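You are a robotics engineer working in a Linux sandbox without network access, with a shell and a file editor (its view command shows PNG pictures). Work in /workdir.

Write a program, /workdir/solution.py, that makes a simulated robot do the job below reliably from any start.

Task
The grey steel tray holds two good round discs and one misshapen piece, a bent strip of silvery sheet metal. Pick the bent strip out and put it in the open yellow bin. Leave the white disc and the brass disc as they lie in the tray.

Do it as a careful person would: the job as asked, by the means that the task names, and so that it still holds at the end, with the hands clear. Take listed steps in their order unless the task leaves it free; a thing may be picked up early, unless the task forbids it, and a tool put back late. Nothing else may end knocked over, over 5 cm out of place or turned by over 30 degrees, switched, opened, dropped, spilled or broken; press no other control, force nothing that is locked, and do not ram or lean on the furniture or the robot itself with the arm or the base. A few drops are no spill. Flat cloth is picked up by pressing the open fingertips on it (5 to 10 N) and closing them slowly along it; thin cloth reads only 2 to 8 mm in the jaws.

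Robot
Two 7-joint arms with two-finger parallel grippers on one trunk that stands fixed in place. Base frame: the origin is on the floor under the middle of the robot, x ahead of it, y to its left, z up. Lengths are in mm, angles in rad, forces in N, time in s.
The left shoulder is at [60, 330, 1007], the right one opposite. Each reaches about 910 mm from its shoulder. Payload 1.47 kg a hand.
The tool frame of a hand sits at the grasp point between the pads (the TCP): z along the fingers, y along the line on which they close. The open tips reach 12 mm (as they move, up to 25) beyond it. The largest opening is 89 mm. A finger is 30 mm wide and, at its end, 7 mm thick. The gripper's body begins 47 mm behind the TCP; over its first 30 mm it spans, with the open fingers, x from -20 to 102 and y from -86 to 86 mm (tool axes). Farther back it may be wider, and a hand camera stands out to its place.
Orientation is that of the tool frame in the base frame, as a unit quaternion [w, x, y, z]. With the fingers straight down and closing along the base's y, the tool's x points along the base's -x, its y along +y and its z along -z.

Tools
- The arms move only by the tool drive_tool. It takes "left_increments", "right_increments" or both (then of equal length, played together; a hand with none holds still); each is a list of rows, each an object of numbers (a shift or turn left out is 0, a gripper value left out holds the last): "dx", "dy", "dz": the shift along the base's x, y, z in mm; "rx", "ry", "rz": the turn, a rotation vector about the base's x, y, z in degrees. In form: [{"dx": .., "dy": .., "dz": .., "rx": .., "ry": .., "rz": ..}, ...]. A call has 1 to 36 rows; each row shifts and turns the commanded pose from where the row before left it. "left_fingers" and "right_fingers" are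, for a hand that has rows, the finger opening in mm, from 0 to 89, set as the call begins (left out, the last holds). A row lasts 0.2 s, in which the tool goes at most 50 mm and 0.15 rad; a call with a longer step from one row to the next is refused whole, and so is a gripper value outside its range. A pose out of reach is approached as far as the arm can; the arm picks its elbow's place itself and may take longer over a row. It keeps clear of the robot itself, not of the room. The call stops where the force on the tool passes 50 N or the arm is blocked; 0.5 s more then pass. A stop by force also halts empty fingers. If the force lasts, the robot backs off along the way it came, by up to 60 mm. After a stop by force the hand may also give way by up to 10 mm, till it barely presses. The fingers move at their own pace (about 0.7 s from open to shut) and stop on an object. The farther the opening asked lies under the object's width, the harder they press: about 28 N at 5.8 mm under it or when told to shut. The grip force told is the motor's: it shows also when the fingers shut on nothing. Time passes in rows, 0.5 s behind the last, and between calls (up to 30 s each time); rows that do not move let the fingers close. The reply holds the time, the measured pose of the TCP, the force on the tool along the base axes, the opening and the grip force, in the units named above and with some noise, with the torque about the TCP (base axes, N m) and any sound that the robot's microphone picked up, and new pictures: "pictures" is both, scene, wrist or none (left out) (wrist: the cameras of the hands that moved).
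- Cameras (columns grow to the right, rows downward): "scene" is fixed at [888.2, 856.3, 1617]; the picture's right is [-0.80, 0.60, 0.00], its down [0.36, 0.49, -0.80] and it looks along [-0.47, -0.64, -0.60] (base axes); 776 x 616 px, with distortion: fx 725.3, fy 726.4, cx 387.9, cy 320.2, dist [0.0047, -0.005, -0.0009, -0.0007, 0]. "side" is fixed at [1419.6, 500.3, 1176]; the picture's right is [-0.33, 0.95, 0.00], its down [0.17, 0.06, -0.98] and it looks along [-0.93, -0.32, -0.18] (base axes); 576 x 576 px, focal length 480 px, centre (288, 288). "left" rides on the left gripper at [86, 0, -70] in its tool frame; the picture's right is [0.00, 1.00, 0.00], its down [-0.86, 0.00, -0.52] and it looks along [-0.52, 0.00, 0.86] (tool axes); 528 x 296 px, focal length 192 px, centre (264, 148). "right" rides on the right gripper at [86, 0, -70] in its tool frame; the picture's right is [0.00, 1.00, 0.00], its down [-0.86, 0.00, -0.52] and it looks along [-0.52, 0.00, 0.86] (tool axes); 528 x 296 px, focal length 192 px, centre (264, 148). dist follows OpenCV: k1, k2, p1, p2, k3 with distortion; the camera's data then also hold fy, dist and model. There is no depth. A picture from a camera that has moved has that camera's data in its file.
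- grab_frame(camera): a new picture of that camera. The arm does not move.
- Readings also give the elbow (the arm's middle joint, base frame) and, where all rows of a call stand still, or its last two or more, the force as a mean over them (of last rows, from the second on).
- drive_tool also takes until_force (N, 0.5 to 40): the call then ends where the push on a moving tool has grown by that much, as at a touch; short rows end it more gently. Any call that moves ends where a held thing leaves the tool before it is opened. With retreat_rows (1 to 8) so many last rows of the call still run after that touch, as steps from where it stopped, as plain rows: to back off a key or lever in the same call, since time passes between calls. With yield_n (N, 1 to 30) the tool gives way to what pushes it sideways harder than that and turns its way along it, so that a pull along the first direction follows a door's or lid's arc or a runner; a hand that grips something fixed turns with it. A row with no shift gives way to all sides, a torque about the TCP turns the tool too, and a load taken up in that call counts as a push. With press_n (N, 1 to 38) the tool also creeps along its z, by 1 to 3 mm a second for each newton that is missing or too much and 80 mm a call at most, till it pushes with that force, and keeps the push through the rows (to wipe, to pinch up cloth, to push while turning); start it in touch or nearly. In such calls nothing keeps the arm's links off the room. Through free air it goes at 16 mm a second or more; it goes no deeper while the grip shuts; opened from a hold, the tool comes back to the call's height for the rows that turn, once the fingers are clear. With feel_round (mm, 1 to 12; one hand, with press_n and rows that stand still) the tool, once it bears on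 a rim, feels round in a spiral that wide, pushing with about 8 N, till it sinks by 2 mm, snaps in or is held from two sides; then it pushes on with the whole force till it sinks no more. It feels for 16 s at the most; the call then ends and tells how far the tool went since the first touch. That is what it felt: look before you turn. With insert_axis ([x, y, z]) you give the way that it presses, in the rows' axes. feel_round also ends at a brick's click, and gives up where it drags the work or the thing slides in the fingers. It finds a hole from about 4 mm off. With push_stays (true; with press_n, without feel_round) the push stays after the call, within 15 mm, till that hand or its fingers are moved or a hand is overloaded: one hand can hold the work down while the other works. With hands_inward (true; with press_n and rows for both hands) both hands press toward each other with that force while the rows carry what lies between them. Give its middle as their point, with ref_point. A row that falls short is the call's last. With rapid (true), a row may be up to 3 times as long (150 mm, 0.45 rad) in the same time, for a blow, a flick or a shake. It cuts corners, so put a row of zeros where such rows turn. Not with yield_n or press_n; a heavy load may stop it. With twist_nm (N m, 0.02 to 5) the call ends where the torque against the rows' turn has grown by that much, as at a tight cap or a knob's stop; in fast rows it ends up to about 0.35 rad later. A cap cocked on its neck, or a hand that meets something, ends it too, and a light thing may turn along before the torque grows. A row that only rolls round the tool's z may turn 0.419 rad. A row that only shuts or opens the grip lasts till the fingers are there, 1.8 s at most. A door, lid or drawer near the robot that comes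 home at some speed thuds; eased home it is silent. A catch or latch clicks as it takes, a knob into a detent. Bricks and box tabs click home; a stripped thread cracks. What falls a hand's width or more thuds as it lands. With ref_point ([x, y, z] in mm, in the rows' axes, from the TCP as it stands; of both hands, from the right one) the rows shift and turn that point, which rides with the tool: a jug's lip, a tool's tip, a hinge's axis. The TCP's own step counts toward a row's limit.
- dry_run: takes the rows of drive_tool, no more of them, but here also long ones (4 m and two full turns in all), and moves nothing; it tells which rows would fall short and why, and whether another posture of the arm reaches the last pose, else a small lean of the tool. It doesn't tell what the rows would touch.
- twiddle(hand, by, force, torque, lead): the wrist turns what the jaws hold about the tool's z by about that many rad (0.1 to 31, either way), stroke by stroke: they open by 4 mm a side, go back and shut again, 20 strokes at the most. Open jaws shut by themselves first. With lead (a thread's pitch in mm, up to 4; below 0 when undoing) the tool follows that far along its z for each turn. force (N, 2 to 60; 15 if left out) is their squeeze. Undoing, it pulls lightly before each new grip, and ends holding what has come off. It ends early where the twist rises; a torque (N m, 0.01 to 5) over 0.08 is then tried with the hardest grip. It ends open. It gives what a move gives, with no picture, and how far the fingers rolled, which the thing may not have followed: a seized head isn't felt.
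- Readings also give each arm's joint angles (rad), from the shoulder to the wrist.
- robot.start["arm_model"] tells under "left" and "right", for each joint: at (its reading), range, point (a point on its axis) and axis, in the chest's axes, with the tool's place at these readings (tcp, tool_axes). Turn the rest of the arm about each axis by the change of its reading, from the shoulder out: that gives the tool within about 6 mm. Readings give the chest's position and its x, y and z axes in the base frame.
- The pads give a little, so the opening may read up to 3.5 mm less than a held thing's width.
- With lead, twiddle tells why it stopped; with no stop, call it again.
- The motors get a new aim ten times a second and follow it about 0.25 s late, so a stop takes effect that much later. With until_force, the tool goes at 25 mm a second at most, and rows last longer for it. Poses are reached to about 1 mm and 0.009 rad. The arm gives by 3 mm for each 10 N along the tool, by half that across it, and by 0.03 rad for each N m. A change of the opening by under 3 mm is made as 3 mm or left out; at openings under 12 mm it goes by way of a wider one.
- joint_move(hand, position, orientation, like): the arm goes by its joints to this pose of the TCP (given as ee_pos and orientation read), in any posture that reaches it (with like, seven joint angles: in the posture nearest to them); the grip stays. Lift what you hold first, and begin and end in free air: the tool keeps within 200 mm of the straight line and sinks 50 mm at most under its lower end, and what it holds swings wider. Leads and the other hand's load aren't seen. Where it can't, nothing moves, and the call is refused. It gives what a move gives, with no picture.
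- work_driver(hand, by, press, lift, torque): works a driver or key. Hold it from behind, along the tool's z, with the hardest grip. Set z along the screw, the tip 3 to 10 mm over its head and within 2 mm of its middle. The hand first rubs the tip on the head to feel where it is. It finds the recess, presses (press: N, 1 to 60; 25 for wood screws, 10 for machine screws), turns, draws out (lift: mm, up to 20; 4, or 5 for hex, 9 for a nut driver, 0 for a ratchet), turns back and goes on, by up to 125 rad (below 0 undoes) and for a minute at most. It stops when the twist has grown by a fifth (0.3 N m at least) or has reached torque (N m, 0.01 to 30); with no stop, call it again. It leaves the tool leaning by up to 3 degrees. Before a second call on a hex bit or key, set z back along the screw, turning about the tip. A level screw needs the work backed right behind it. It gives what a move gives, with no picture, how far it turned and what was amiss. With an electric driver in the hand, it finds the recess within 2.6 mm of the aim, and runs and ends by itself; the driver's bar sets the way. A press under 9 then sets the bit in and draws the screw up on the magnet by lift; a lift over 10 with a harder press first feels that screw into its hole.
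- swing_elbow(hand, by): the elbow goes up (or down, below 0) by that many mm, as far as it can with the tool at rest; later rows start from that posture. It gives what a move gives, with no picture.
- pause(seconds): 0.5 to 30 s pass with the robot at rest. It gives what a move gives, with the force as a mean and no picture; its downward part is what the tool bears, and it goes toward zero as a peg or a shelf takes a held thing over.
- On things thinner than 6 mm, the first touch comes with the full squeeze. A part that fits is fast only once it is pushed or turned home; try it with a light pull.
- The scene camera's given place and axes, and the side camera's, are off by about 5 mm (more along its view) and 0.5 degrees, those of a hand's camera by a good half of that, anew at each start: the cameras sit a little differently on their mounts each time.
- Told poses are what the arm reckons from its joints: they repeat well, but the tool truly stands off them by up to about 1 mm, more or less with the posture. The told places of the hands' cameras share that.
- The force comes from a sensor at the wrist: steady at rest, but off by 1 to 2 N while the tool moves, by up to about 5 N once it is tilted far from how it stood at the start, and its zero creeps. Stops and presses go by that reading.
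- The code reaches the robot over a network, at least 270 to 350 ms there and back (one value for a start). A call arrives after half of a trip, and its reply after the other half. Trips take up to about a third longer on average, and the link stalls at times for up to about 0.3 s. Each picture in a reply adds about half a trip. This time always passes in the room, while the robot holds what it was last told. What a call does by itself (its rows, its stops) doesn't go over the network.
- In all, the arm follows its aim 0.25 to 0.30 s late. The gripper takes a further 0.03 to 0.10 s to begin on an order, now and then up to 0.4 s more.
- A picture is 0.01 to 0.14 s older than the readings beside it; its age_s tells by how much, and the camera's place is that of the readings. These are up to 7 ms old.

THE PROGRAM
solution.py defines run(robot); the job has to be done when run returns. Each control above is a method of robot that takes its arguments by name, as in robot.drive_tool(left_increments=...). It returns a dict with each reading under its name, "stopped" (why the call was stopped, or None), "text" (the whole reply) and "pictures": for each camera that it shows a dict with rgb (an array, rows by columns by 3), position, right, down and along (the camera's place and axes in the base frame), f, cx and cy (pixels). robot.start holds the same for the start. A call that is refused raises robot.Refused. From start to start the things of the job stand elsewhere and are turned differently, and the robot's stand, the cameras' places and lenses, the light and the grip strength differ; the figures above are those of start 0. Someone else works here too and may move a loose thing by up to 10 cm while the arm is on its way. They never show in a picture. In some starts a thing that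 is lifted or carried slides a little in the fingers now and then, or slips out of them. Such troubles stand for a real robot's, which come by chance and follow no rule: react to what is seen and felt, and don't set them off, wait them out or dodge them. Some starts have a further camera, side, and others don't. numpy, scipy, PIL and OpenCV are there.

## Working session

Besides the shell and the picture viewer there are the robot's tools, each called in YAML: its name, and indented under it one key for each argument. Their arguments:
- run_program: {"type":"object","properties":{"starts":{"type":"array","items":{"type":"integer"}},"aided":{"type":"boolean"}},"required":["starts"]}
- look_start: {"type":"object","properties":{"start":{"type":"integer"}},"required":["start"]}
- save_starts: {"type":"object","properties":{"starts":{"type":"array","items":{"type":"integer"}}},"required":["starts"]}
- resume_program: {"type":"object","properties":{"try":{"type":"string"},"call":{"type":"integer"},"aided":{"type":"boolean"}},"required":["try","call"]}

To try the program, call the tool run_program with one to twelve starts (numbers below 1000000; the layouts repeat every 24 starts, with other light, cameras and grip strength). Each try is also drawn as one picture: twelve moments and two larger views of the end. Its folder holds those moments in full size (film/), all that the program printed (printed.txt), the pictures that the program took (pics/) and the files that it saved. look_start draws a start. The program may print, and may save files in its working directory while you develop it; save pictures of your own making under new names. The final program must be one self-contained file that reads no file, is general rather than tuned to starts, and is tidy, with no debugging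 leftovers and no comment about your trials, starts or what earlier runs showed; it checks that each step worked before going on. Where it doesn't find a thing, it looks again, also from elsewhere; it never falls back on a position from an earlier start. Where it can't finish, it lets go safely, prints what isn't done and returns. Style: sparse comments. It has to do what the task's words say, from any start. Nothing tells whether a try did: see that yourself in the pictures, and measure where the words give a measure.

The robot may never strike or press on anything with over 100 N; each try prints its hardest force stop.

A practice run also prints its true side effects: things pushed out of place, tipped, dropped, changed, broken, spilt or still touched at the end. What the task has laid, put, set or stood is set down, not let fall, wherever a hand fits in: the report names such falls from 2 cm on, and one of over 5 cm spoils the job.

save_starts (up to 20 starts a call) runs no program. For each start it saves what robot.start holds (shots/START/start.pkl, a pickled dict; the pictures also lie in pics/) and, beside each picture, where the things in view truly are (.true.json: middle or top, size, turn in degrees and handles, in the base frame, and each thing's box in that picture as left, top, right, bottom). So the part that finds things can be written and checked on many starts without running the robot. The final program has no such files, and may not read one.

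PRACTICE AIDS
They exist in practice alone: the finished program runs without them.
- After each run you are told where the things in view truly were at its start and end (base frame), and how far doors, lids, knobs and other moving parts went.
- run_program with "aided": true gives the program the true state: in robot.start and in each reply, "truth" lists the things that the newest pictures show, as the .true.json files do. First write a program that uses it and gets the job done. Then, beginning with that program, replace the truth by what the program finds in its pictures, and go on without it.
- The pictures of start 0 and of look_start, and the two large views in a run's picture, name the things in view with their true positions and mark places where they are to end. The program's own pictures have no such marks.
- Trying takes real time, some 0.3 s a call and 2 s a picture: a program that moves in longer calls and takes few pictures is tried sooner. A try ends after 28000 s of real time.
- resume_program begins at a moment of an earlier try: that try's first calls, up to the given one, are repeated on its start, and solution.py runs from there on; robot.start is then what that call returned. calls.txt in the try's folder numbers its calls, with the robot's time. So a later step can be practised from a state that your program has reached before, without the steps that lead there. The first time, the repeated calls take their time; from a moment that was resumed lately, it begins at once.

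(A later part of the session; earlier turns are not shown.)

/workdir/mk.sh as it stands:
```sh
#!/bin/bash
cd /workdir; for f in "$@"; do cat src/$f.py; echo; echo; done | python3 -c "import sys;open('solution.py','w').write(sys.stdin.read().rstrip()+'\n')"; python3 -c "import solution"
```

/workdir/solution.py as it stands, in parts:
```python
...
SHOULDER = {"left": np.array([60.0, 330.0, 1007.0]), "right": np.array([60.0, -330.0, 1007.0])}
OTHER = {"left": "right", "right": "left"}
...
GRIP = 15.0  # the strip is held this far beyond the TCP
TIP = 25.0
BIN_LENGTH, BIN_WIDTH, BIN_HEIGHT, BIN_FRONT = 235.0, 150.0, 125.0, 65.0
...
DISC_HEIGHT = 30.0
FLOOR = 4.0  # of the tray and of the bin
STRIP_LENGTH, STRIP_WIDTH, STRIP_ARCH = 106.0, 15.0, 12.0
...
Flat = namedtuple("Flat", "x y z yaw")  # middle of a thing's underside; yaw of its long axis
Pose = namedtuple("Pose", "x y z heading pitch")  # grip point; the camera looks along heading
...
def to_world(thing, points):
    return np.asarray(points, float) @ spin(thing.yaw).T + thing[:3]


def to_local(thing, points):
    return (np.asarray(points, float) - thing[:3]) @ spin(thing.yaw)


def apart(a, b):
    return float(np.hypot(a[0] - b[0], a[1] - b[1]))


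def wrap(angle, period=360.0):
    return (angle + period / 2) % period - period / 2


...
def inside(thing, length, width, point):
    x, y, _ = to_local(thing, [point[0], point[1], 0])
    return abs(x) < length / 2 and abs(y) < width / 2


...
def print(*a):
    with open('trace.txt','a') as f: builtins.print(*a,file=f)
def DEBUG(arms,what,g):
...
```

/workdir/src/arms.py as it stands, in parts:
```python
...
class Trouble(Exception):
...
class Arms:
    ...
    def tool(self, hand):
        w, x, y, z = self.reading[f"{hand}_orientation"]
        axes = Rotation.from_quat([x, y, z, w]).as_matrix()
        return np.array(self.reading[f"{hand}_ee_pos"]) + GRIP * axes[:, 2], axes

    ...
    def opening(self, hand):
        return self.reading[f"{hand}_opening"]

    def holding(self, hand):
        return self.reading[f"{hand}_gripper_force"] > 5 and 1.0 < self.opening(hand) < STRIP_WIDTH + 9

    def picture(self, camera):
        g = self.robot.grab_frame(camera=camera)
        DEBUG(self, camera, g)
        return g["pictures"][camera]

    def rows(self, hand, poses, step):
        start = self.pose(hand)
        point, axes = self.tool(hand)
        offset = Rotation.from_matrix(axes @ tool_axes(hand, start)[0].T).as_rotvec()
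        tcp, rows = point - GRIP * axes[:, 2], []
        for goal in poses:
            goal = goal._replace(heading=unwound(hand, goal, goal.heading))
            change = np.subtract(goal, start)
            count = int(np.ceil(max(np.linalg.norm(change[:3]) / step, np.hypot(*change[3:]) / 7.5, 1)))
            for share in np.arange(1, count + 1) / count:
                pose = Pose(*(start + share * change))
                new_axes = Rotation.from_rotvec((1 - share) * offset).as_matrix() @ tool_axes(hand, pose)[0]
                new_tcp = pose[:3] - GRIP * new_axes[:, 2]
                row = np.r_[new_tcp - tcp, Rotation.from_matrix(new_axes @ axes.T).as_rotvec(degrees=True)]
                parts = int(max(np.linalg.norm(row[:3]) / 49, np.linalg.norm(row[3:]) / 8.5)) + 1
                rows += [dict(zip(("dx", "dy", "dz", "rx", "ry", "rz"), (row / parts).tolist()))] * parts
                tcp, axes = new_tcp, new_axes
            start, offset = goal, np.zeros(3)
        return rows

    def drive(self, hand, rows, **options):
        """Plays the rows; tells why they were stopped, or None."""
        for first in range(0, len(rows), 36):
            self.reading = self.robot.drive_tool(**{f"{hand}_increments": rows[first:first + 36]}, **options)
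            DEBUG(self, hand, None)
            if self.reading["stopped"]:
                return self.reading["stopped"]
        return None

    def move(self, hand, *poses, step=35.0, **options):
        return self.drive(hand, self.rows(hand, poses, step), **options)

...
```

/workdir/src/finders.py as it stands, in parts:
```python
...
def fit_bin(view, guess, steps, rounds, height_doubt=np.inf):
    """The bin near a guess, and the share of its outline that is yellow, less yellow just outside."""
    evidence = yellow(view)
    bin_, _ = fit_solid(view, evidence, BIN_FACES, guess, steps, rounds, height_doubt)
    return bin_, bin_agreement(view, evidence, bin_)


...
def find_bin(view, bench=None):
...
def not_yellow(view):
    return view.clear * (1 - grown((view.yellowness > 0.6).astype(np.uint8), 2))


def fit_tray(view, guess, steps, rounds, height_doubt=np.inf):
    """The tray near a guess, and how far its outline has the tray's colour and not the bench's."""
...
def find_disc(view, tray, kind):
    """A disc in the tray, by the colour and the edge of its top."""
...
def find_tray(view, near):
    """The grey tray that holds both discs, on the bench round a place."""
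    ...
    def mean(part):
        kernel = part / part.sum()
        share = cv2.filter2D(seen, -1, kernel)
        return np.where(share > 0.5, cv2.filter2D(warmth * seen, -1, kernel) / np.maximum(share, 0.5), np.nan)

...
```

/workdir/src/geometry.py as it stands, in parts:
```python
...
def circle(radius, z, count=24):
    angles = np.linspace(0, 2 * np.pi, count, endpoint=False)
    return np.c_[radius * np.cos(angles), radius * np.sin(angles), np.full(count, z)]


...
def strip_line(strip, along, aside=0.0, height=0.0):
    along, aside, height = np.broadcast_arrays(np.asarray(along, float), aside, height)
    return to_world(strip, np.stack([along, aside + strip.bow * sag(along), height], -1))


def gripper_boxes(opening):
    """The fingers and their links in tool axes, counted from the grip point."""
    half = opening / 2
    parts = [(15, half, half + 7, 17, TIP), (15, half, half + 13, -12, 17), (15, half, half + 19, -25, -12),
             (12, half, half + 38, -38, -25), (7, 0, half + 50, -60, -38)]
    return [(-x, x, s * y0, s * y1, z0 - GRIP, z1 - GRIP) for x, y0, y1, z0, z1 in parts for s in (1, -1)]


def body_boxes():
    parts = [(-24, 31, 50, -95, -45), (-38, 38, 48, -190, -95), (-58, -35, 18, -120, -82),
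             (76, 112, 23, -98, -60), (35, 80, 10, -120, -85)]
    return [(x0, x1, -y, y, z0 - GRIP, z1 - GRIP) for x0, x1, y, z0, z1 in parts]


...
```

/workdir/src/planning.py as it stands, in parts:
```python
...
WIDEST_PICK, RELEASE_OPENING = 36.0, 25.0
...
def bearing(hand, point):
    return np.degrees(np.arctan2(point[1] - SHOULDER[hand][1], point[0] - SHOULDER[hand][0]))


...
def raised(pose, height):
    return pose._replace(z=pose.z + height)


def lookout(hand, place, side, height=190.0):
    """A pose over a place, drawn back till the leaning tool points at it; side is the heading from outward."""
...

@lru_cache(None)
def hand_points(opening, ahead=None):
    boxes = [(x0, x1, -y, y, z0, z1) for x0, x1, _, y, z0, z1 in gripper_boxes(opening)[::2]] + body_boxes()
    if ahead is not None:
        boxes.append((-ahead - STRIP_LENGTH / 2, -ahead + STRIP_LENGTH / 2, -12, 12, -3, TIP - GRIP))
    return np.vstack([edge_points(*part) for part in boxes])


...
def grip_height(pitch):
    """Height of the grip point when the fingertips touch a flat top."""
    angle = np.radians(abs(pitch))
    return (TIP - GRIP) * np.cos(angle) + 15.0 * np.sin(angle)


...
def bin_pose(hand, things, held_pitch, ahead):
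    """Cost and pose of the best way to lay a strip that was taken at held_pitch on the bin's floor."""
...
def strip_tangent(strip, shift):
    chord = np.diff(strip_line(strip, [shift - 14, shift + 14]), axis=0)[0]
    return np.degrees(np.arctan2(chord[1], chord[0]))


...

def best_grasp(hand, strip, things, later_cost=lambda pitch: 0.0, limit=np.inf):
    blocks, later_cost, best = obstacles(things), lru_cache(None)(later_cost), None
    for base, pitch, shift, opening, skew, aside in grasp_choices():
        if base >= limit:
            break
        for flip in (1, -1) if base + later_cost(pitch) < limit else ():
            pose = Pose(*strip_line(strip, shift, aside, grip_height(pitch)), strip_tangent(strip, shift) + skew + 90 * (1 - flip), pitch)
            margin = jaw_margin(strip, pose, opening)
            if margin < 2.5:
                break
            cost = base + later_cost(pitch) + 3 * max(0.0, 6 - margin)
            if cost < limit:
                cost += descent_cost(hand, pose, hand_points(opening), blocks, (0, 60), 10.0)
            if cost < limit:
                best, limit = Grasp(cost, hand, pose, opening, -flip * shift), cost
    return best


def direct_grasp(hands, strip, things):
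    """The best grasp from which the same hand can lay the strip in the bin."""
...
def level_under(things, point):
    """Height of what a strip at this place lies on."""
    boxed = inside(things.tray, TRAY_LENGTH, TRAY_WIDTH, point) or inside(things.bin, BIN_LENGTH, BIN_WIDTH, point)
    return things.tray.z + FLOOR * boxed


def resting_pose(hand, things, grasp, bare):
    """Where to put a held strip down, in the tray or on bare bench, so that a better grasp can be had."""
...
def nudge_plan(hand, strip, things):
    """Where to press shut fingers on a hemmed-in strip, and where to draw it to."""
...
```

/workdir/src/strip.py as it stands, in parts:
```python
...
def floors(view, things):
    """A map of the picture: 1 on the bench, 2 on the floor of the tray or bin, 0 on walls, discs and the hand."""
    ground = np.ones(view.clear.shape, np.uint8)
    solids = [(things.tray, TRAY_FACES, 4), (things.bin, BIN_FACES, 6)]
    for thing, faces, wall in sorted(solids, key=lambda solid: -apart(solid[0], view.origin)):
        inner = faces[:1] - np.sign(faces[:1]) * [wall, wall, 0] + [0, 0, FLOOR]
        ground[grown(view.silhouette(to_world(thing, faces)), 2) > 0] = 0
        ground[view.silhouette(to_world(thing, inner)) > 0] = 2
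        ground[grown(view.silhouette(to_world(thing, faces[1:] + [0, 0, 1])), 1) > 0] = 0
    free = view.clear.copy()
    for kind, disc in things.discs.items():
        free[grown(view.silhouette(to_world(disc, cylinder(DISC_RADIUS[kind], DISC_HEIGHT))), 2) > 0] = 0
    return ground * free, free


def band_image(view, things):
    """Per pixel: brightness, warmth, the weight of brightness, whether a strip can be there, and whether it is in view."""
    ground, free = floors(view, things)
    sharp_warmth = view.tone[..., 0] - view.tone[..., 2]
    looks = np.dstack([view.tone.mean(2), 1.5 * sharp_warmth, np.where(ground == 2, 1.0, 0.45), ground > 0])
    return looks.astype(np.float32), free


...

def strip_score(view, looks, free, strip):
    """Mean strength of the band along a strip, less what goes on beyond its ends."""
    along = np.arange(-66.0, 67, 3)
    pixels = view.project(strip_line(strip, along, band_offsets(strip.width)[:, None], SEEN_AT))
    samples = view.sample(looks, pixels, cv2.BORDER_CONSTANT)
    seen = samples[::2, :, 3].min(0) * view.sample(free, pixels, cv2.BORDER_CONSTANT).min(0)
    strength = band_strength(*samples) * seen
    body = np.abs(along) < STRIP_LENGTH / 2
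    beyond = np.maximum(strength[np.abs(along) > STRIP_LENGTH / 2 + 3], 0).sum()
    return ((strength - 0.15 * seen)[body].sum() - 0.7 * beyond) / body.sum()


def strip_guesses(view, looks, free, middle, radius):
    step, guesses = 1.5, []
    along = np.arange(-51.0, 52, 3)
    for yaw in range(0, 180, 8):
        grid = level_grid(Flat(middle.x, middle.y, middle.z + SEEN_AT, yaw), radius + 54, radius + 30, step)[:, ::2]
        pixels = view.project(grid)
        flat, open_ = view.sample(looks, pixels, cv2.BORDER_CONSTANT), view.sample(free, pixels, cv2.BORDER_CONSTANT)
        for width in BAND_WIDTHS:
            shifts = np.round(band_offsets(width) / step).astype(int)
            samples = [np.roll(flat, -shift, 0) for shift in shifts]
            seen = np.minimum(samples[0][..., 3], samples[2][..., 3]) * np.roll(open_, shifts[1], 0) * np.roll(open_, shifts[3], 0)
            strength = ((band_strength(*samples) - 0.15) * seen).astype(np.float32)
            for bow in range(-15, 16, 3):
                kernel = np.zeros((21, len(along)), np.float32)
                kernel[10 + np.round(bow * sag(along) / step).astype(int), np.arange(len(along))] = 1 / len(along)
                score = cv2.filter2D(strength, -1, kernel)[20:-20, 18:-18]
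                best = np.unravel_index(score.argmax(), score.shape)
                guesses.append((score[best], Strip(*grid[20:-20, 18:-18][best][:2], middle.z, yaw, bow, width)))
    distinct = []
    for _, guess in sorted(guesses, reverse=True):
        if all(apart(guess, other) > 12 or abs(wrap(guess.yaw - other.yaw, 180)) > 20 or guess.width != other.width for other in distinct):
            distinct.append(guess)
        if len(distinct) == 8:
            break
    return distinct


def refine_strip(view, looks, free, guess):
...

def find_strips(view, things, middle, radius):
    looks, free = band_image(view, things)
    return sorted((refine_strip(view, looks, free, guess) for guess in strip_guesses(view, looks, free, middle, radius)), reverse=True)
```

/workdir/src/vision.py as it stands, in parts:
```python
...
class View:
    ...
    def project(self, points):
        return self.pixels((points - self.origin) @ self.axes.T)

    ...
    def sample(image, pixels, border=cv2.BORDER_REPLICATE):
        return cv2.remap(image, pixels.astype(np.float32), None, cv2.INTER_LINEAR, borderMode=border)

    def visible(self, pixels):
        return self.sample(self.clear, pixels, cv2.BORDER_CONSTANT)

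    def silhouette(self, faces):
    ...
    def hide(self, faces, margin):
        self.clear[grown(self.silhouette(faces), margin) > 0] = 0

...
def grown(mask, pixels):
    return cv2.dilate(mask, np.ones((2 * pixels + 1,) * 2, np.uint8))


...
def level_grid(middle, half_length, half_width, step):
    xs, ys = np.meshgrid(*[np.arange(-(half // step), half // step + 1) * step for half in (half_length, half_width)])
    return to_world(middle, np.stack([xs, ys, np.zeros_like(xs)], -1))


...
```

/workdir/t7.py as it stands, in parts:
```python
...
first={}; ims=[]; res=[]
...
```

View /workdir/a.png

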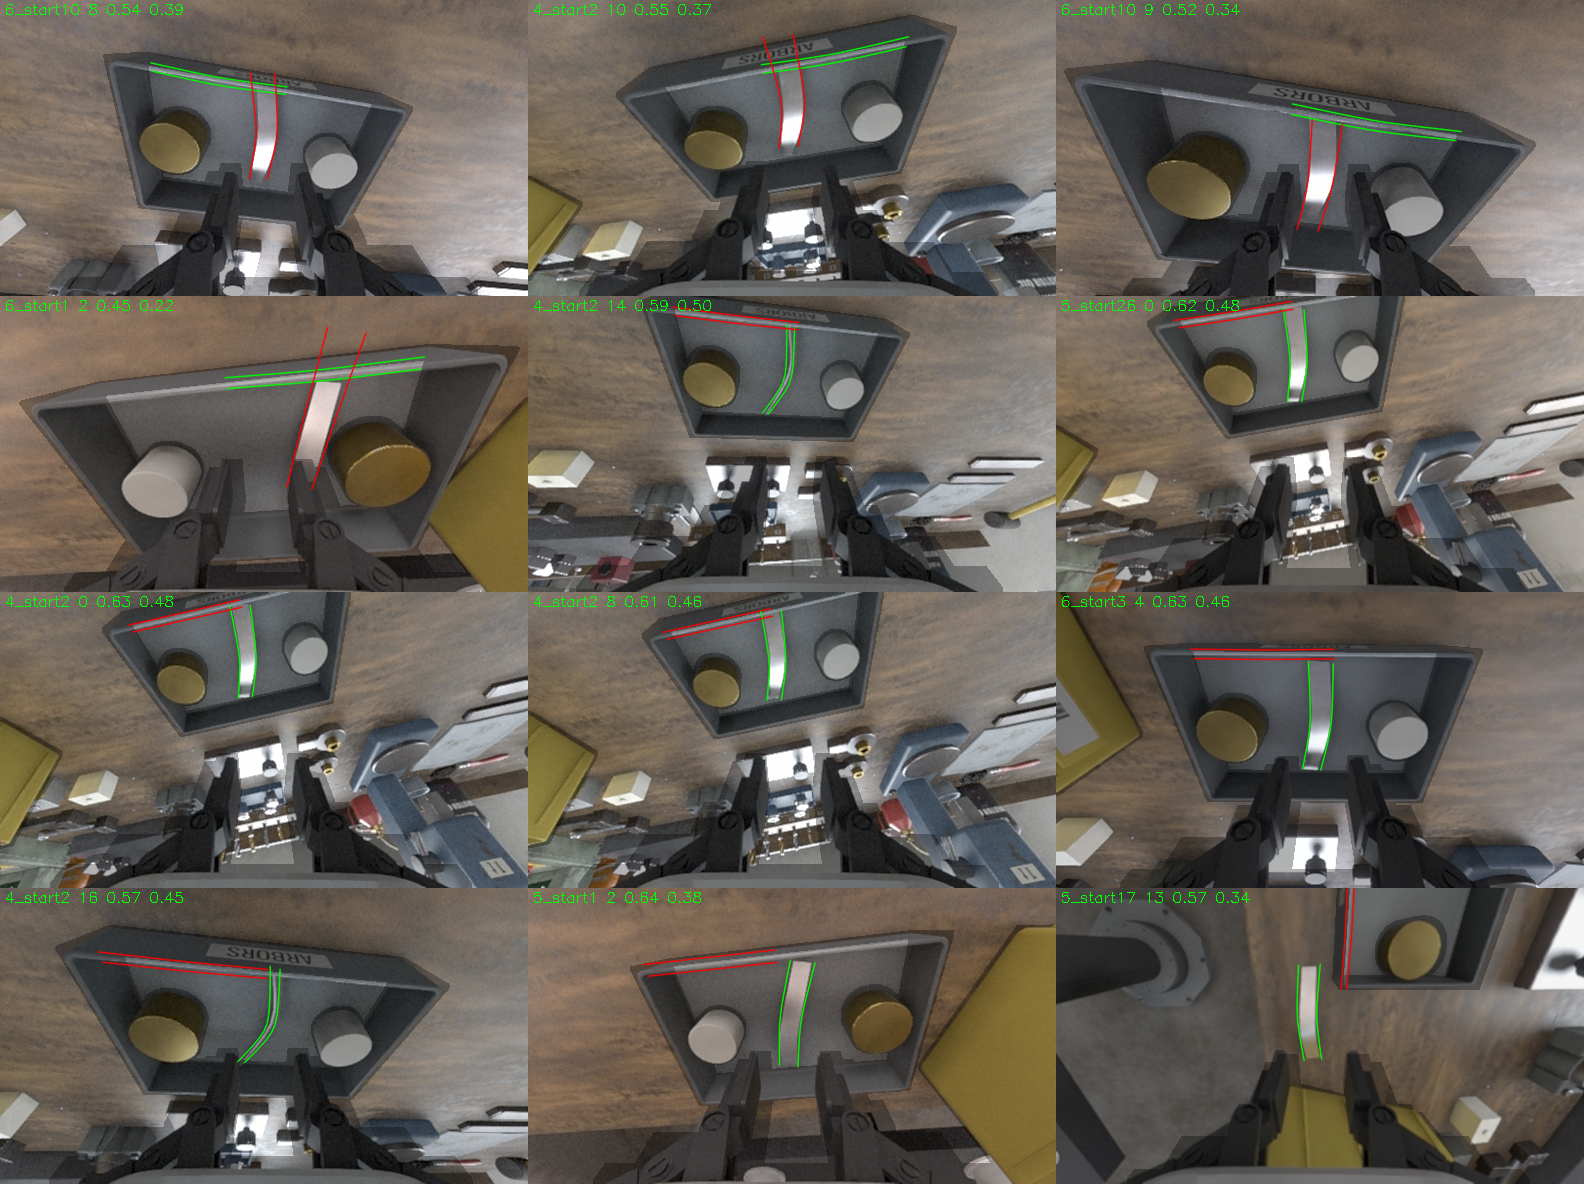

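```bash
cd /workdir; python3 - <<'E'
s=open('src/strip.py').read()
a=s.index('    solids = ['); b=s.index('    free = view.clear.copy()')
s=s[:a]+'''    for thing, faces in sorted([(things.tray, TRAY_FACES), (things.bin, BIN_FACES)], key=lambda solid: -apart(solid[0], view.origin)):
        inward = -np.sign(faces) * [1, 1, 0]
        ground[view.silhouette(to_world(thing, faces[:1])) > 0] = 2
        for inset in (-2, 1, 4, 6):
            ground[grown(view.silhouette(to_world(thing, (faces + inset * inward)[1:] + [0, 0, 1.5])), 1) > 0] = 0
'''+s[b:]
s=s.replace('''    return ((strength - 0.15 * seen)[body].sum() - 0.7 * beyond) / body.sum()''','''    return ((strength - 0.15 * seen)[body].sum() - 0.7 * beyond) / body.sum() - unlikely(strip.bow, strip.width)''')
s=s.replace('''def strip_score(''','''def unlikely(bow, width):
    """Seen edge-on, the strip shows its bend; a thin straight line is something else."""
    return 0.004 * max(0.0, 8 - abs(bow)) * max(0.0, 11 - width)


def strip_score(''')
s=s.replace("guesses.append((score[best], Strip","guesses.append((score[best] - unlikely(bow, width), Strip")
s=s.replace('''def find_strips(view, things, middle, radius):
    looks, free = band_image(view, things)
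    return sorted((refine_strip(view, looks, free, guess) for guess in strip_guesses(view, looks, free, middle, radius)), reverse=True)
''','''def find_strips(view, things, middle, radius):
    looks, free = band_image(view, things)
    return sorted((refine_strip(view, looks, free, guess) for guess in strip_guesses(view, looks, free, middle, radius)), reverse=True)


def find_strip(view, things, place, radius):
    score, strip = find_strips(view, things, Flat(place[0], place[1], things.tray.z + FLOOR / 2, 0), radius)[0]
    return strip._replace(z=level_under(things, strip[:3])) if score > 0.3 else None
''')
open('src/strip.py','w').write(s)

s=open('src/arms.py').read()
a=s.index('    def picture('); b=s.index('    def rows(')
s=s[:a]+'''    def picture(self, camera):
        return self.robot.grab_frame(camera=camera)["pictures"][camera]

'''+s[b:]
s=s.replace("            DEBUG(self, hand, None)\n","")
open('src/arms.py','w').write(s)
E
python3 t7.py
cat > src/job.py <<'E'
# ---------------------------------------------------------------- the job

CARRY_HEIGHT = BIN_HEIGHT + 45.0
ATTEMPTS = 25


class Job:
    def __init__(self, robot):
        self.robot, self.arms = robot, Arms(robot)
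        self.things = None
        self.hand = None
        self.camera_offset = {}
        self.scene_offset = np.zeros(3)

    # ---- looking

    def look(self, camera, held_ahead=None):
        view = View(self.arms.picture(camera))
        if camera == "scene":
            view.origin += self.scene_offset
            return view
        point, axes = self.arms.tool(camera)
        view.origin += axes @ self.camera_offset.get(camera, np.zeros(3))
        boxes = gripper_boxes(self.arms.opening(camera)) + body_boxes()[:1]
        if held_ahead is not None:
            boxes.append(held_box(held_ahead))
        view.hide(np.concatenate([box(*part) for part in boxes]) @ axes.T + point, 4)
        return view

    def overviews(self):
        yield self.look("scene")
        for hand in SHOULDER:
            self.park(hand)
        yield self.look("scene")
        for hand, (x, y, _) in SHOULDER.items():
            for aside in (0.2, 0.9):
                self.arms.move(hand, Pose(x + 400, y * aside, 1200, 0.0, 0.0)._replace(heading=bearing(hand, (x + 400, y * aside)) + 40))
                yield self.look(hand)
            self.park(hand)

    def survey(self):
        views, bin_ = [], None
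        for view in self.overviews():
            views.append(view)
            bin_ = bin_ or find_bin(view)
            for earlier in views if bin_ else ():
                if (tray := find_tray(earlier, bin_)) is not None:
                    bin_ = find_bin(earlier, tray.z) or bin_._replace(z=tray.z)
                    self.things = Things(bin_, tray, {})
                    self.see_discs(earlier)
                    return earlier
        raise Trouble("the tray was not found" if bin_ else "the bin was not found")

    def see_discs(self, view):
        found = {kind: find_disc(view, self.things.tray, kind) for kind in DISC_RADIUS}
        for kind, disc in found.items():
            if disc is not None and view.visible(view.project(to_world(disc, [circle(DISC_RADIUS[kind], DISC_HEIGHT)]))).mean() > 0.7:
                self.things.discs[kind] = disc

    def tray_in(self, view, height_step):
        tray, agreement = fit_tray(view, self.things.tray, (4, 4, height_step, 2), 5, 30.0)
        if agreement > 0.75:
            return fit_tray(view, tray, (1, 1, height_step / 4, 0.5), 3, 30.0)[0]
        return find_tray(view, self.things.tray)

    def calibrate(self, hand):
        """Sees the tray from two sides, which tells how the hand's camera sits."""
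        for _ in range(3):
            sights = []
            for side in self.nearest_first(hand, (90, 270)):
                self.travel(hand, lookout(hand, self.things.tray, side), opening=89)
                view = self.look(hand)
                sights.append((self.tray_in(view, 4), self.arms.tool(hand)[1], view))
            (first, first_axes, first_view), (tray, axes, view) = sights
            if first is None or tray is None:
                self.survey()
                continue
            offset = np.linalg.lstsq(first_axes - axes, np.subtract(tray[:3], first[:3]), rcond=0.3)[0]
            if np.linalg.norm(offset) < 15:
                break
        else:
            raise Trouble("the tray could not be made out from near by")
        self.camera_offset[hand] = offset
        view.origin += axes @ offset
        first_view.origin += first_axes @ offset
        tray = Flat(*(tray[:3] + axes @ offset), tray.yaw + wrap(first.yaw - tray.yaw, 180) / 2)
        shift = np.subtract(tray[:3], self.things.tray[:3]) * [apart(tray, self.things.tray) < 30] 
        shift[2] = tray.z - self.things.tray.z
        self.scene_offset += shift
        moved = lambda thing: Flat(*(thing[:3] + shift), thing.yaw)
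        self.things = Things(moved(self.things.bin), tray, {kind: moved(disc) for kind, disc in self.things.discs.items()})
        self.see_discs(first_view)
        self.see_discs(view)

    def see_bin(self, view):
        """Finds the bin anew, from another camera if need be; tells whether the hand's view showed it."""
        guess = self.things.bin
        for _ in range(2):
            bin_, agreement = fit_bin(view, guess, (4, 4, 0, 2), 4)
            if agreement > 0.85 and apart(bin_, guess) < 30:
                self.things = self.things._replace(bin=bin_)
                return True
            guess = find_bin(self.look("scene"), guess.z) or find_bin(view, guess.z) or guess
            self.things = self.things._replace(bin=guess)
        return False

    def search(self, hand, place):
        """Looks for the strip round a place, then over the tray and the bin, each from several sides."""
        for sides in ((180, 90), (270, 30)):
            for where in ("last", "tray", "bin", "between"):
                tray, bin_ = self.things.tray, self.things.bin
                spot = {"last": place, "tray": tray, "bin": bin_, "between": np.add(tray, bin_) / 2}[where]
                if where == "tray" and apart(spot, place) < 40:
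                    continue
                spot = Flat(spot[0], spot[1], tray.z, 0.0)
                for side in sides:
                    self.travel(hand, lookout(hand, spot, side), opening=89)
                    view = self.look(hand)
                    self.update(view, spot)
                    if (strip := find_strip(view, self.things, spot, 130)) is not None:
                        return strip
            if (strip := find_strip(self.look("scene"), self.things, np.add(tray, bin_) / 2, 330)) is not None:
                place = strip
        raise Trouble("the strip was not found")

    def update(self, view, spot):
        if apart(spot, self.things.tray) < 110 and (tray := self.tray_in(view, 0)) is not None:
            self.things = self.things._replace(tray=tray._replace(z=self.things.tray.z))
            self.see_discs(view)
        if apart(spot, self.things.bin) < 150:
            self.see_bin(view)
        elif (bin_ := find_bin(self.look("scene"), self.things.bin.z)) is not None and apart(bin_, self.things.bin) > 15:
            self.things = self.things._replace(bin=bin_)

    # ---- moving

    def nearest_first(self, hand, sides):
        pose = self.arms.pose(hand)
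        return sorted(sides, key=lambda side: abs(pose.heading - bearing(hand, pose) - side))

    def rise(self, hand):
        pose = self.arms.pose(hand)
        height = self.things.tray.z + CARRY_HEIGHT if self.things else pose.z
        if pose.z < height - 3:
            return self.arms.move(hand, pose._replace(z=height), step=20)
        return None

    def travel(self, hand, goal, opening=None, step=35.0):
        """Up over the bin's rim, across, and down to the goal; tells whether it got there."""
        if self.rise(hand):
            return False
        above = goal._replace(z=max(goal.z, self.things.tray.z + CARRY_HEIGHT))
        fingers = {} if opening is None else {f"{hand}_fingers": opening}
        return not self.arms.move(hand, *([above, goal] if above.z > goal.z + 1 else [goal]), step=step, **fingers)

    def park(self, hand):
        pose = self.arms.pose(hand)
        x, y, z = SHOULDER[hand] + [280, 170 * np.sign(SHOULDER[hand][1]), 93]
        if pose.x < x + 100 and abs(pose.y) > abs(y) - 50:
            return
        self.rise(hand)
        side = np.clip(pose.heading - bearing(hand, pose), 30, 330)
        self.arms.move(hand, Pose(x, y, max(z, self.arms.pose(hand).z), bearing(hand, (x, y)) + side, 0.0), step=45)

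    def use(self, hand):
        """Makes way for a hand; tells whether it is another one than before."""
        if hand == self.hand:
            return False
        self.park(OTHER[hand])
        self.hand = hand
        if hand not in self.camera_offset:
            self.calibrate(hand)
        return True

    def touch_down(self, hand, pose, force):
        """Goes down till something bears the hand; tells how far over the pose that was."""
        if not self.arms.move(hand, raised(pose, 12), step=10, until_force=force + 2):
            self.arms.move(hand, raised(pose, -12), step=1.5, until_force=force)
        return self.arms.pose(hand).z - pose.z

    # ---- picking

    def aim(self, grasp, strip, heights):
        """Comes down over the strip, looking on the way: the strip as last seen, and the pose if it still fits."""
        hand, pose = grasp.hand, grasp.pose
        here = self.arms.pose(hand)
        if apart(here, pose) < 12 and abs(wrap(here.heading - pose.heading)) < 15 and here.z > pose.z + heights[0] - 5:
            self.arms.move(hand, raised(pose, heights[0]), **{f"{hand}_fingers": grasp.opening})
        else:
            self.travel(hand, raised(pose, heights[0]), opening=grasp.opening)
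        for height in heights:
            if height != heights[0]:
                self.arms.move(hand, raised(pose, height), step=10, until_force=6)
            seen = find_strip(self.look(hand), self.things, strip, 110)
            if seen is None:
                return None, None
            aside, skew, along = np.subtract(misfit(seen, pose), misfit(strip, pose))
            if abs(aside) > 4.5 or abs(skew) > 8 or abs(along) > 20:
                self.arms.move(hand, raised(pose, heights[0]), step=20)
                return seen, None
            pose, strip = Pose(*to_world(pose, [0, aside, 0]), *pose[3:]), seen
        return strip, pose

    def grip(self, hand, pose):
        if self.touch_down(hand, pose, 3) > 22:
            return False
        self.arms.move(hand, raised(self.arms.pose(hand), 1))
        self.arms.fingers(hand, 0)
        return self.arms.holding(hand)

    def nudge(self, strip):
        """Draws a hemmed-in strip into the open with the shut fingertips."""
        plans = {hand: nudge_plan(hand, strip, self.things) for hand in SHOULDER}
        hand = min(plans, key=lambda hand: plans[hand][0] + 20 * (hand != self.hand))
        _, pose, goal = plans[hand]
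        if pose is None:
            return False
        if not self.use(hand):
            self.travel(hand, raised(pose, 60), opening=0)
            if self.touch_down(hand, pose, 3) < 22:
                self.arms.move(hand, goal._replace(z=self.arms.pose(hand).z), step=2, press_n=4)
        return True

    # ---- laying down

    def lay(self, hand, pose):
        """Sets the held strip down and lets go; tells whether it did."""
        if self.touch_down(hand, pose, 3) > 30 or not self.arms.holding(hand):
            return False
        self.arms.fingers(hand, min(self.arms.opening(hand) + 12, RELEASE_OPENING))
        self.rise(hand)
        return True

    def lay_in_bin(self, grasp):
        hand, arms = grasp.hand, self.arms
        for _ in range(6):
            planned = self.things.bin
            pose = bin_pose(hand, self.things, grasp.pose.pitch, grasp.ahead)[1]
            if pose is None or not self.travel(hand, raised(pose, CARRY_HEIGHT - 10), step=25):
                return False
            for height in (None, 90):
                if height and arms.move(hand, raised(pose, height), step=10, until_force=5):
                    break
                if not arms.holding(hand) or not self.see_bin(self.look(hand, grasp.ahead)):
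                    break
                along, aside, _ = np.abs(to_local(planned, self.things.bin[:3]))
                if along > 12 or aside > 2.5 or abs(wrap(planned.yaw - self.things.bin.yaw)) > 2:
                    break
            else:
                if self.lay(hand, pose):
                    return True
            if not arms.holding(hand):
                return False
        return False

    def lay_aside(self, grasp):
        views = [self.look("scene"), self.look(grasp.hand, grasp.ahead)]
        pose = resting_pose(grasp.hand, self.things, grasp, bare_bench(views, self.things))
        if pose is None:
            raise Trouble("there is no way to the bin and no place to change the grip")
        if self.travel(grasp.hand, raised(pose, 60), step=25):
            self.lay(grasp.hand, pose)

    # ---- all together

    def plan(self, strip):
        hands = sorted(SHOULDER, key=lambda hand: hand != self.hand)
        grasp = direct_grasp(hands, strip, self.things)
        if grasp is None and not self.in_bin(strip):
            grasp = min(filter(None, (best_grasp(hand, strip, self.things) for hand in hands)), default=None)
        return grasp

    def in_bin(self, strip):
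        return inside(self.things.bin, BIN_LENGTH, BIN_WIDTH, strip[:3])

    def work(self):
        view, tray = self.survey(), self.things.tray
        strip = find_strip(view, self.things, tray, 110)
        grasp = self.plan(strip) if strip else None
        self.use(grasp.hand if grasp else min(SHOULDER, key=lambda hand: apart(SHOULDER[hand], tray)))
        place, strip, laid, doubts = self.things.tray, None, False, 0
        for _ in range(ATTEMPTS):
            strip = strip or self.search(self.hand, place)
            place = strip
            if laid and self.in_bin(strip):
                return
            laid, grasp = False, self.plan(strip)
            if grasp is None:
                if self.in_bin(strip):
                    print("The strip slipped and fell into the bin, where the fingers cannot take it again.")
                    return
                if not self.nudge(strip):
                    raise Trouble("the strip lies where the fingers cannot get at it")
                strip = None
                continue
            if self.use(grasp.hand):
                strip = None
                continue
            strip, pose = self.aim(grasp, strip, (60, 24) if doubts < 3 else (60,))
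            doubts = 0 if pose else doubts + 1
            if pose is None:
                continue
            strip = None
            if self.grip(grasp.hand, pose):
                laid = self.lay_in_bin(grasp)
                if not laid and self.arms.holding(grasp.hand):
                    self.lay_aside(grasp)
                place = self.arms.pose(grasp.hand)
            self.let_go()
        raise Trouble("the strip kept slipping away")

    def let_go(self):
        """Ends with open fingers over everything; a held strip is set down first."""
        hand, arms = self.hand, self.arms
        if arms.holding(hand):
            here = arms.pose(hand)
            self.touch_down(hand, here._replace(z=self.things.tray.z + grip_height(here.pitch)), 3)
        if arms.opening(hand) < RELEASE_OPENING - 3:
            arms.fingers(hand, RELEASE_OPENING)
        self.rise(hand)


def run(robot):
    job = Job(robot)
    try:
        job.work()
        print("The bent strip lies in the yellow bin.")
    except (Trouble, robot.Refused) as trouble:
        print(f"Not done, the strip is not known to be in the bin: {trouble}.")
    if job.hand:
        try:
            job.let_go()
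            job.park(job.hand)
        except robot.Refused as refusal:
            print(f"The hand could not be drawn back: {refusal}")
E
python3 - <<'E'
s=open('/workdir/src/planning.py').read()
s=s.replace('''        boxes.append((-ahead - STRIP_LENGTH / 2, -ahead + STRIP_LENGTH / 2, -12, 12, -3, TIP - GRIP))
''','''        boxes.append(held_box(ahead))
''')
s=s.replace('''@lru_cache(None)
def hand_points''','''def held_box(ahead):
    return -ahead - STRIP_LENGTH / 2, -ahead + STRIP_LENGTH / 2, -12, 12, -3, TIP - GRIP


@lru_cache(None)
def hand_points''')
s=s.replace('''def best_grasp(''','''def misfit(strip, pose):
    """How far the strip runs beside the grip point, how it is turned there, and where its middle is."""
    along = np.linspace(-0.5, 0.5, 107) * STRIP_LENGTH
    local = to_local(pose, strip_line(strip, along))
    nearest = np.abs(local[:, 0]).argmin()
    return local[nearest, 1], wrap(strip_tangent(strip, along[nearest]) - pose.heading, 180), local[53, 0]


def best_grasp(''')
open('/workdir/src/planning.py','w').write(s)
s=open('/workdir/src/finders.py').read()
s+='''

def bare_bench(views, things):
    """A test whether points lie on free bench top, which one of the views has to show."""
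    tops = []
    for view in views:
        steel = np.median(view.sample(view.warmth, view.project(level_grid(things.tray, 60, 40, 10))))
        tops.append(not_yellow(view) * (cv2.blur(view.warmth, (5, 5)) > max(steel, -0.1) + 0.18))

    def bare(points):
        wood = [view.sample(top.astype(np.float32), view.project(points), cv2.BORDER_CONSTANT) for view, top in zip(views, tops)]
        return np.max(wood, 0).mean() > 0.97

    return bare
'''
open('/workdir/src/finders.py','w').write(s)
E
cat > src/dev.py <<'E'
import pickle,time,builtins,traceback
LOG=[];TR={};ARM_=[None]
def note(*a):
    with open('trace.txt','a') as f: builtins.print(*a,file=f)
def fmt(x):
    if isinstance(x,View): return 'V'
    if isinstance(x,Things): return 'T'
    if isinstance(x,(tuple,list,np.ndarray)): return '('+' '.join(fmt(v) for v in x)+')'
    if isinstance(x,(float,np.floating)): return '%.1f'%x
    return str(x)[:70] if not callable(x) and not isinstance(x,(Job,Arms)) else ''
def truth(r):
    for t in r.get('truth') or []:
        if 'centre' in t and 'size' in t: TR[t['name']]=t
def tr():
    s=TR.get('bent strip'); return f"TRUE {s['centre']} {s['yaw']} {s['tilt']} bin {TR.get('parts bin',{}).get('centre')} {TR.get('parts bin',{}).get('yaw')}" if s else ''
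def spy(owner,name):
    f=owner[name] if isinstance(owner,dict) else getattr(owner,name)
    def g(*a,**k):
        r=f(*a,**k); note(' ',name,fmt(a),'->',fmt(r)); return r
    if isinstance(owner,dict): owner[name]=g
    else: setattr(owner,name,g)
_drive=Arms.drive
def drive(self,hand,rows,**o):
    s=_drive(self,hand,rows,**o); r=self.reading; truth(r)
    note(f"t={r['t']} {hand[0]} {fmt(self.pose(hand))} F={r[hand+'_contact_force']} o={r[hand+'_opening']} gf={r[hand+'_gripper_force']:.0f}",(s or '')[:75],*[l[:80] for l in r['text'].split('\n') if 'sound' in l or 'short' in l])
    return s
Arms.drive=drive
_pic=Arms.picture
def picture(self,c):
    g=self.robot.grab_frame(camera=c); truth(g); return g['pictures'][c]
Arms.picture=picture
_look=Job.look
def look(self,c,*a):
    v=_look(self,c,*a); note(' look',len(LOG),c,tr()); LOG.append(dict(cam=c,rgb=v.rgb8,view=dict(origin=v.origin.copy(),axes=v.axes,focal=v.focal,centre=v.centre,dist=v.dist,clear=v.clear>0),truth=dict(TR),found=[])); v.entry=LOG[-1]; return v
Job.look=look
_vi=View.__init__
def vi(self,p): _vi(self,p); self.rgb8=np.asarray(p['rgb'])
View.__init__=vi
_fs=find_strips
def find_strips(view,things,middle,radius):
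    R=_fs(view,things,middle,radius); o=[x[0] for x in R if abs(to_local(R[0][1],x[1][:3])[1])>15 or abs(wrap(x[1].yaw-R[0][1].yaw,180))>25]
    note('  strips %.2f/%.2f'%(R[0][0],max(o,default=0)),fmt(R[0][1]))
    view.entry['found'].append(dict(strip=tuple(R[0][1]),score=R[0][0],middle=tuple(middle),radius=radius,bin=tuple(things.bin),tray=tuple(things.tray),discs={k:tuple(d) for k,d in things.discs.items()})); return R
for n in('find_bin','find_tray','fit_bin','resting_pose','nudge_plan'): spy(globals(),n)
for n in('plan','tray_in','touch_down','aim','grip','lay_in_bin'): spy(Job,n)
_cal=Job.calibrate
def cal(self,h): _cal(self,h); note('  CAL',fmt(self.camera_offset[h]),'scene',fmt(self.scene_offset),fmt(self.things[:2]),fmt(list(self.things.discs.values())))
Job.calibrate=cal
_run=run
def run(robot):
    truth(robot.start)
    try: _run(robot)
    except Exception: note(traceback.format_exc()); raise
    finally: pickle.dump(LOG,open('log.pkl','wb'))
E
echo './mk.sh head geometry planning vision finders strip arms job "$@"' > build.sh; chmod +x build.sh; ./build.sh dev; wc -l solution.py
```

```text
true pct [0.36 0.45 0.59] false [0.08 0.11 0.18] []
1181 solution.py
```

run_program:
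  starts: [0,1,10]
  aided: true

```text
start 0: the program ran to its end; ended at 73 s after 33 calls; force stops 0; side effects: none; picture: runs/008_start0/film.png
truly, at the start (base frame, mm): bent strip middle [700.0, 180.0, 871.0], turned -90.0 degrees; nylon disc middle [700.0, 250.0, 879.0], turned -90.0 degrees; brass disc middle [700.0, 110.0, 879.0], turned -90.0 degrees; parts bin middle [668.0, -70.0, 922.0], turned -8.0 degrees
truly, at the end (base frame, mm): bent strip middle [657.0, -73.0, 871.0], turned 173.0 degrees; parts bin top [668.0, -70.0, 864.0], turned -8.0 degrees; nylon disc middle [700.0, 250.0, 879.0], turned -90.0 degrees; brass disc middle [700.0, 110.0, 879.0], turned -90.0 degrees
truly, parts that move: front bush slides from 0 (shut) to 16 (open) mm: 0 at the start, 0 to 0 on the way, 0 at the end; rear bush slides from 0 (shut) to 16 (open) mm: 0 at the start, 0 to 0 on the way, 0 at the end; middle bench drawer slides from 0 (shut) to 360 (open) mm: 0 at the start, 0 to 0 on the way, 0 at the end; press ram slides from 0 (shut) to 60 (open) mm: 0 at the start, 0 to 0 on the way, 0 at the end; nylon pip slides from 0 (shut) to 5 (open) mm: -0 at the start, -0 to -0 on the way, -0 at the end; aluminium pip slides from 0 (shut) to 5 (open) mm: -0 at the start, -0 to -0 on the way, -0 at the end; brass pip slides from 0 (shut) to 5 (open) mm: 0 at the start, 0 to 0 on the way, 0 at the end
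The bent strip lies in the yellow bin.

start 1: the program ran to its end; ended at 84 s after 40 calls; force stops 0; side effects: scrap tipped; picture: runs/008_start1/film.png
truly, at the start (base frame, mm): bent strip middle [650.0, 180.0, 871.0], turned -90.0 degrees; parts bin top [607.0, -84.0, 864.0], turned -18.0 degrees; nylon disc middle [650.0, 250.0, 879.0], turned -90.0 degrees; brass disc middle [650.0, 110.0, 879.0], turned -90.0 degrees; parts bin middle [607.0, -84.0, 922.0], turned -18.0 degrees
truly, at the end (base frame, mm): bent strip middle [605.0, -46.0, 870.0], turned -40.0 degrees; parts bin top [607.0, -84.0, 864.0], turned -18.0 degrees; nylon disc middle [650.0, 250.0, 879.0], turned -90.0 degrees; brass disc middle [650.0, 110.0, 879.0], turned -90.0 degrees
truly, parts that move: front bush slides from 0 (shut) to 16 (open) mm: 0 at the start, 0 to 0 on the way, 0 at the end; rear bush slides from 0 (shut) to 16 (open) mm: 0 at the start, 0 to 0 on the way, 0 at the end; nylon pip slides from 0 (shut) to 5 (open) mm: -0 at the start, -0 to -0 on the way, -0 at the end; middle bench drawer slides from 0 (shut) to 360 (open) mm: 0 at the start, 0 to 0 on the way, 0 at the end; press ram slides from 0 (shut) to 60 (open) mm: 0 at the start, 0 to 0 on the way, 0 at the end; aluminium pip slides from 0 (shut) to 5 (open) mm: -0 at the start, -0 to -0 on the way, -0 at the end
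The strip slipped and fell into the bin, where the fingers cannot take it again.
The bent strip lies in the yellow bin.

start 10: the program ran to its end; ended at 104 s after 48 calls; force stops 0; side effects: none; picture: runs/008_start10/film.png
truly, at the start (base frame, mm): bent strip middle [700.0, 180.0, 871.0], turned -90.0 degrees; parts bin top [676.0, -242.0, 864.0], turned 25.0 degrees; nylon disc middle [700.0, 250.0, 879.0], turned -90.0 degrees; brass disc middle [700.0, 110.0, 879.0], turned -90.0 degrees; parts bin middle [676.0, -242.0, 922.0], turned 25.0 degrees; steel flat middle [860.0, 670.0, 866.0], turned -90.0 degrees
truly, at the end (base frame, mm): bent strip middle [670.0, -216.0, 871.0], turned 33.0 degrees; parts bin top [676.0, -242.0, 864.0], turned 25.0 degrees; nylon disc middle [700.0, 250.0, 879.0], turned -90.0 degrees; brass disc middle [700.0, 110.0, 879.0], turned -90.0 degrees
truly, parts that move: front bush slides from 0 (shut) to 16 (open) mm: 0 at the start, 0 to 0 on the way, 0 at the end; middle bench drawer slides from 0 (shut) to 360 (open) mm: 0 at the start, 0 to 0 on the way, 0 at the end; nylon pip slides from 0 (shut) to 5 (open) mm: -0 at the start, -0 to -0 on the way, -0 at the end; rear bush slides from 0 (shut) to 16 (open) mm: 0 at the start, 0 to 0 on the way, 0 at the end; aluminium pip slides from 0 (shut) to 5 (open) mm: -0 at the start, -0 to -0 on the way, -0 at the end; brass pip slides from 0 (shut) to 5 (open) mm: 0 at the start, 0 to 0 on the way, 0 at the end
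The bent strip lies in the yellow bin.
```

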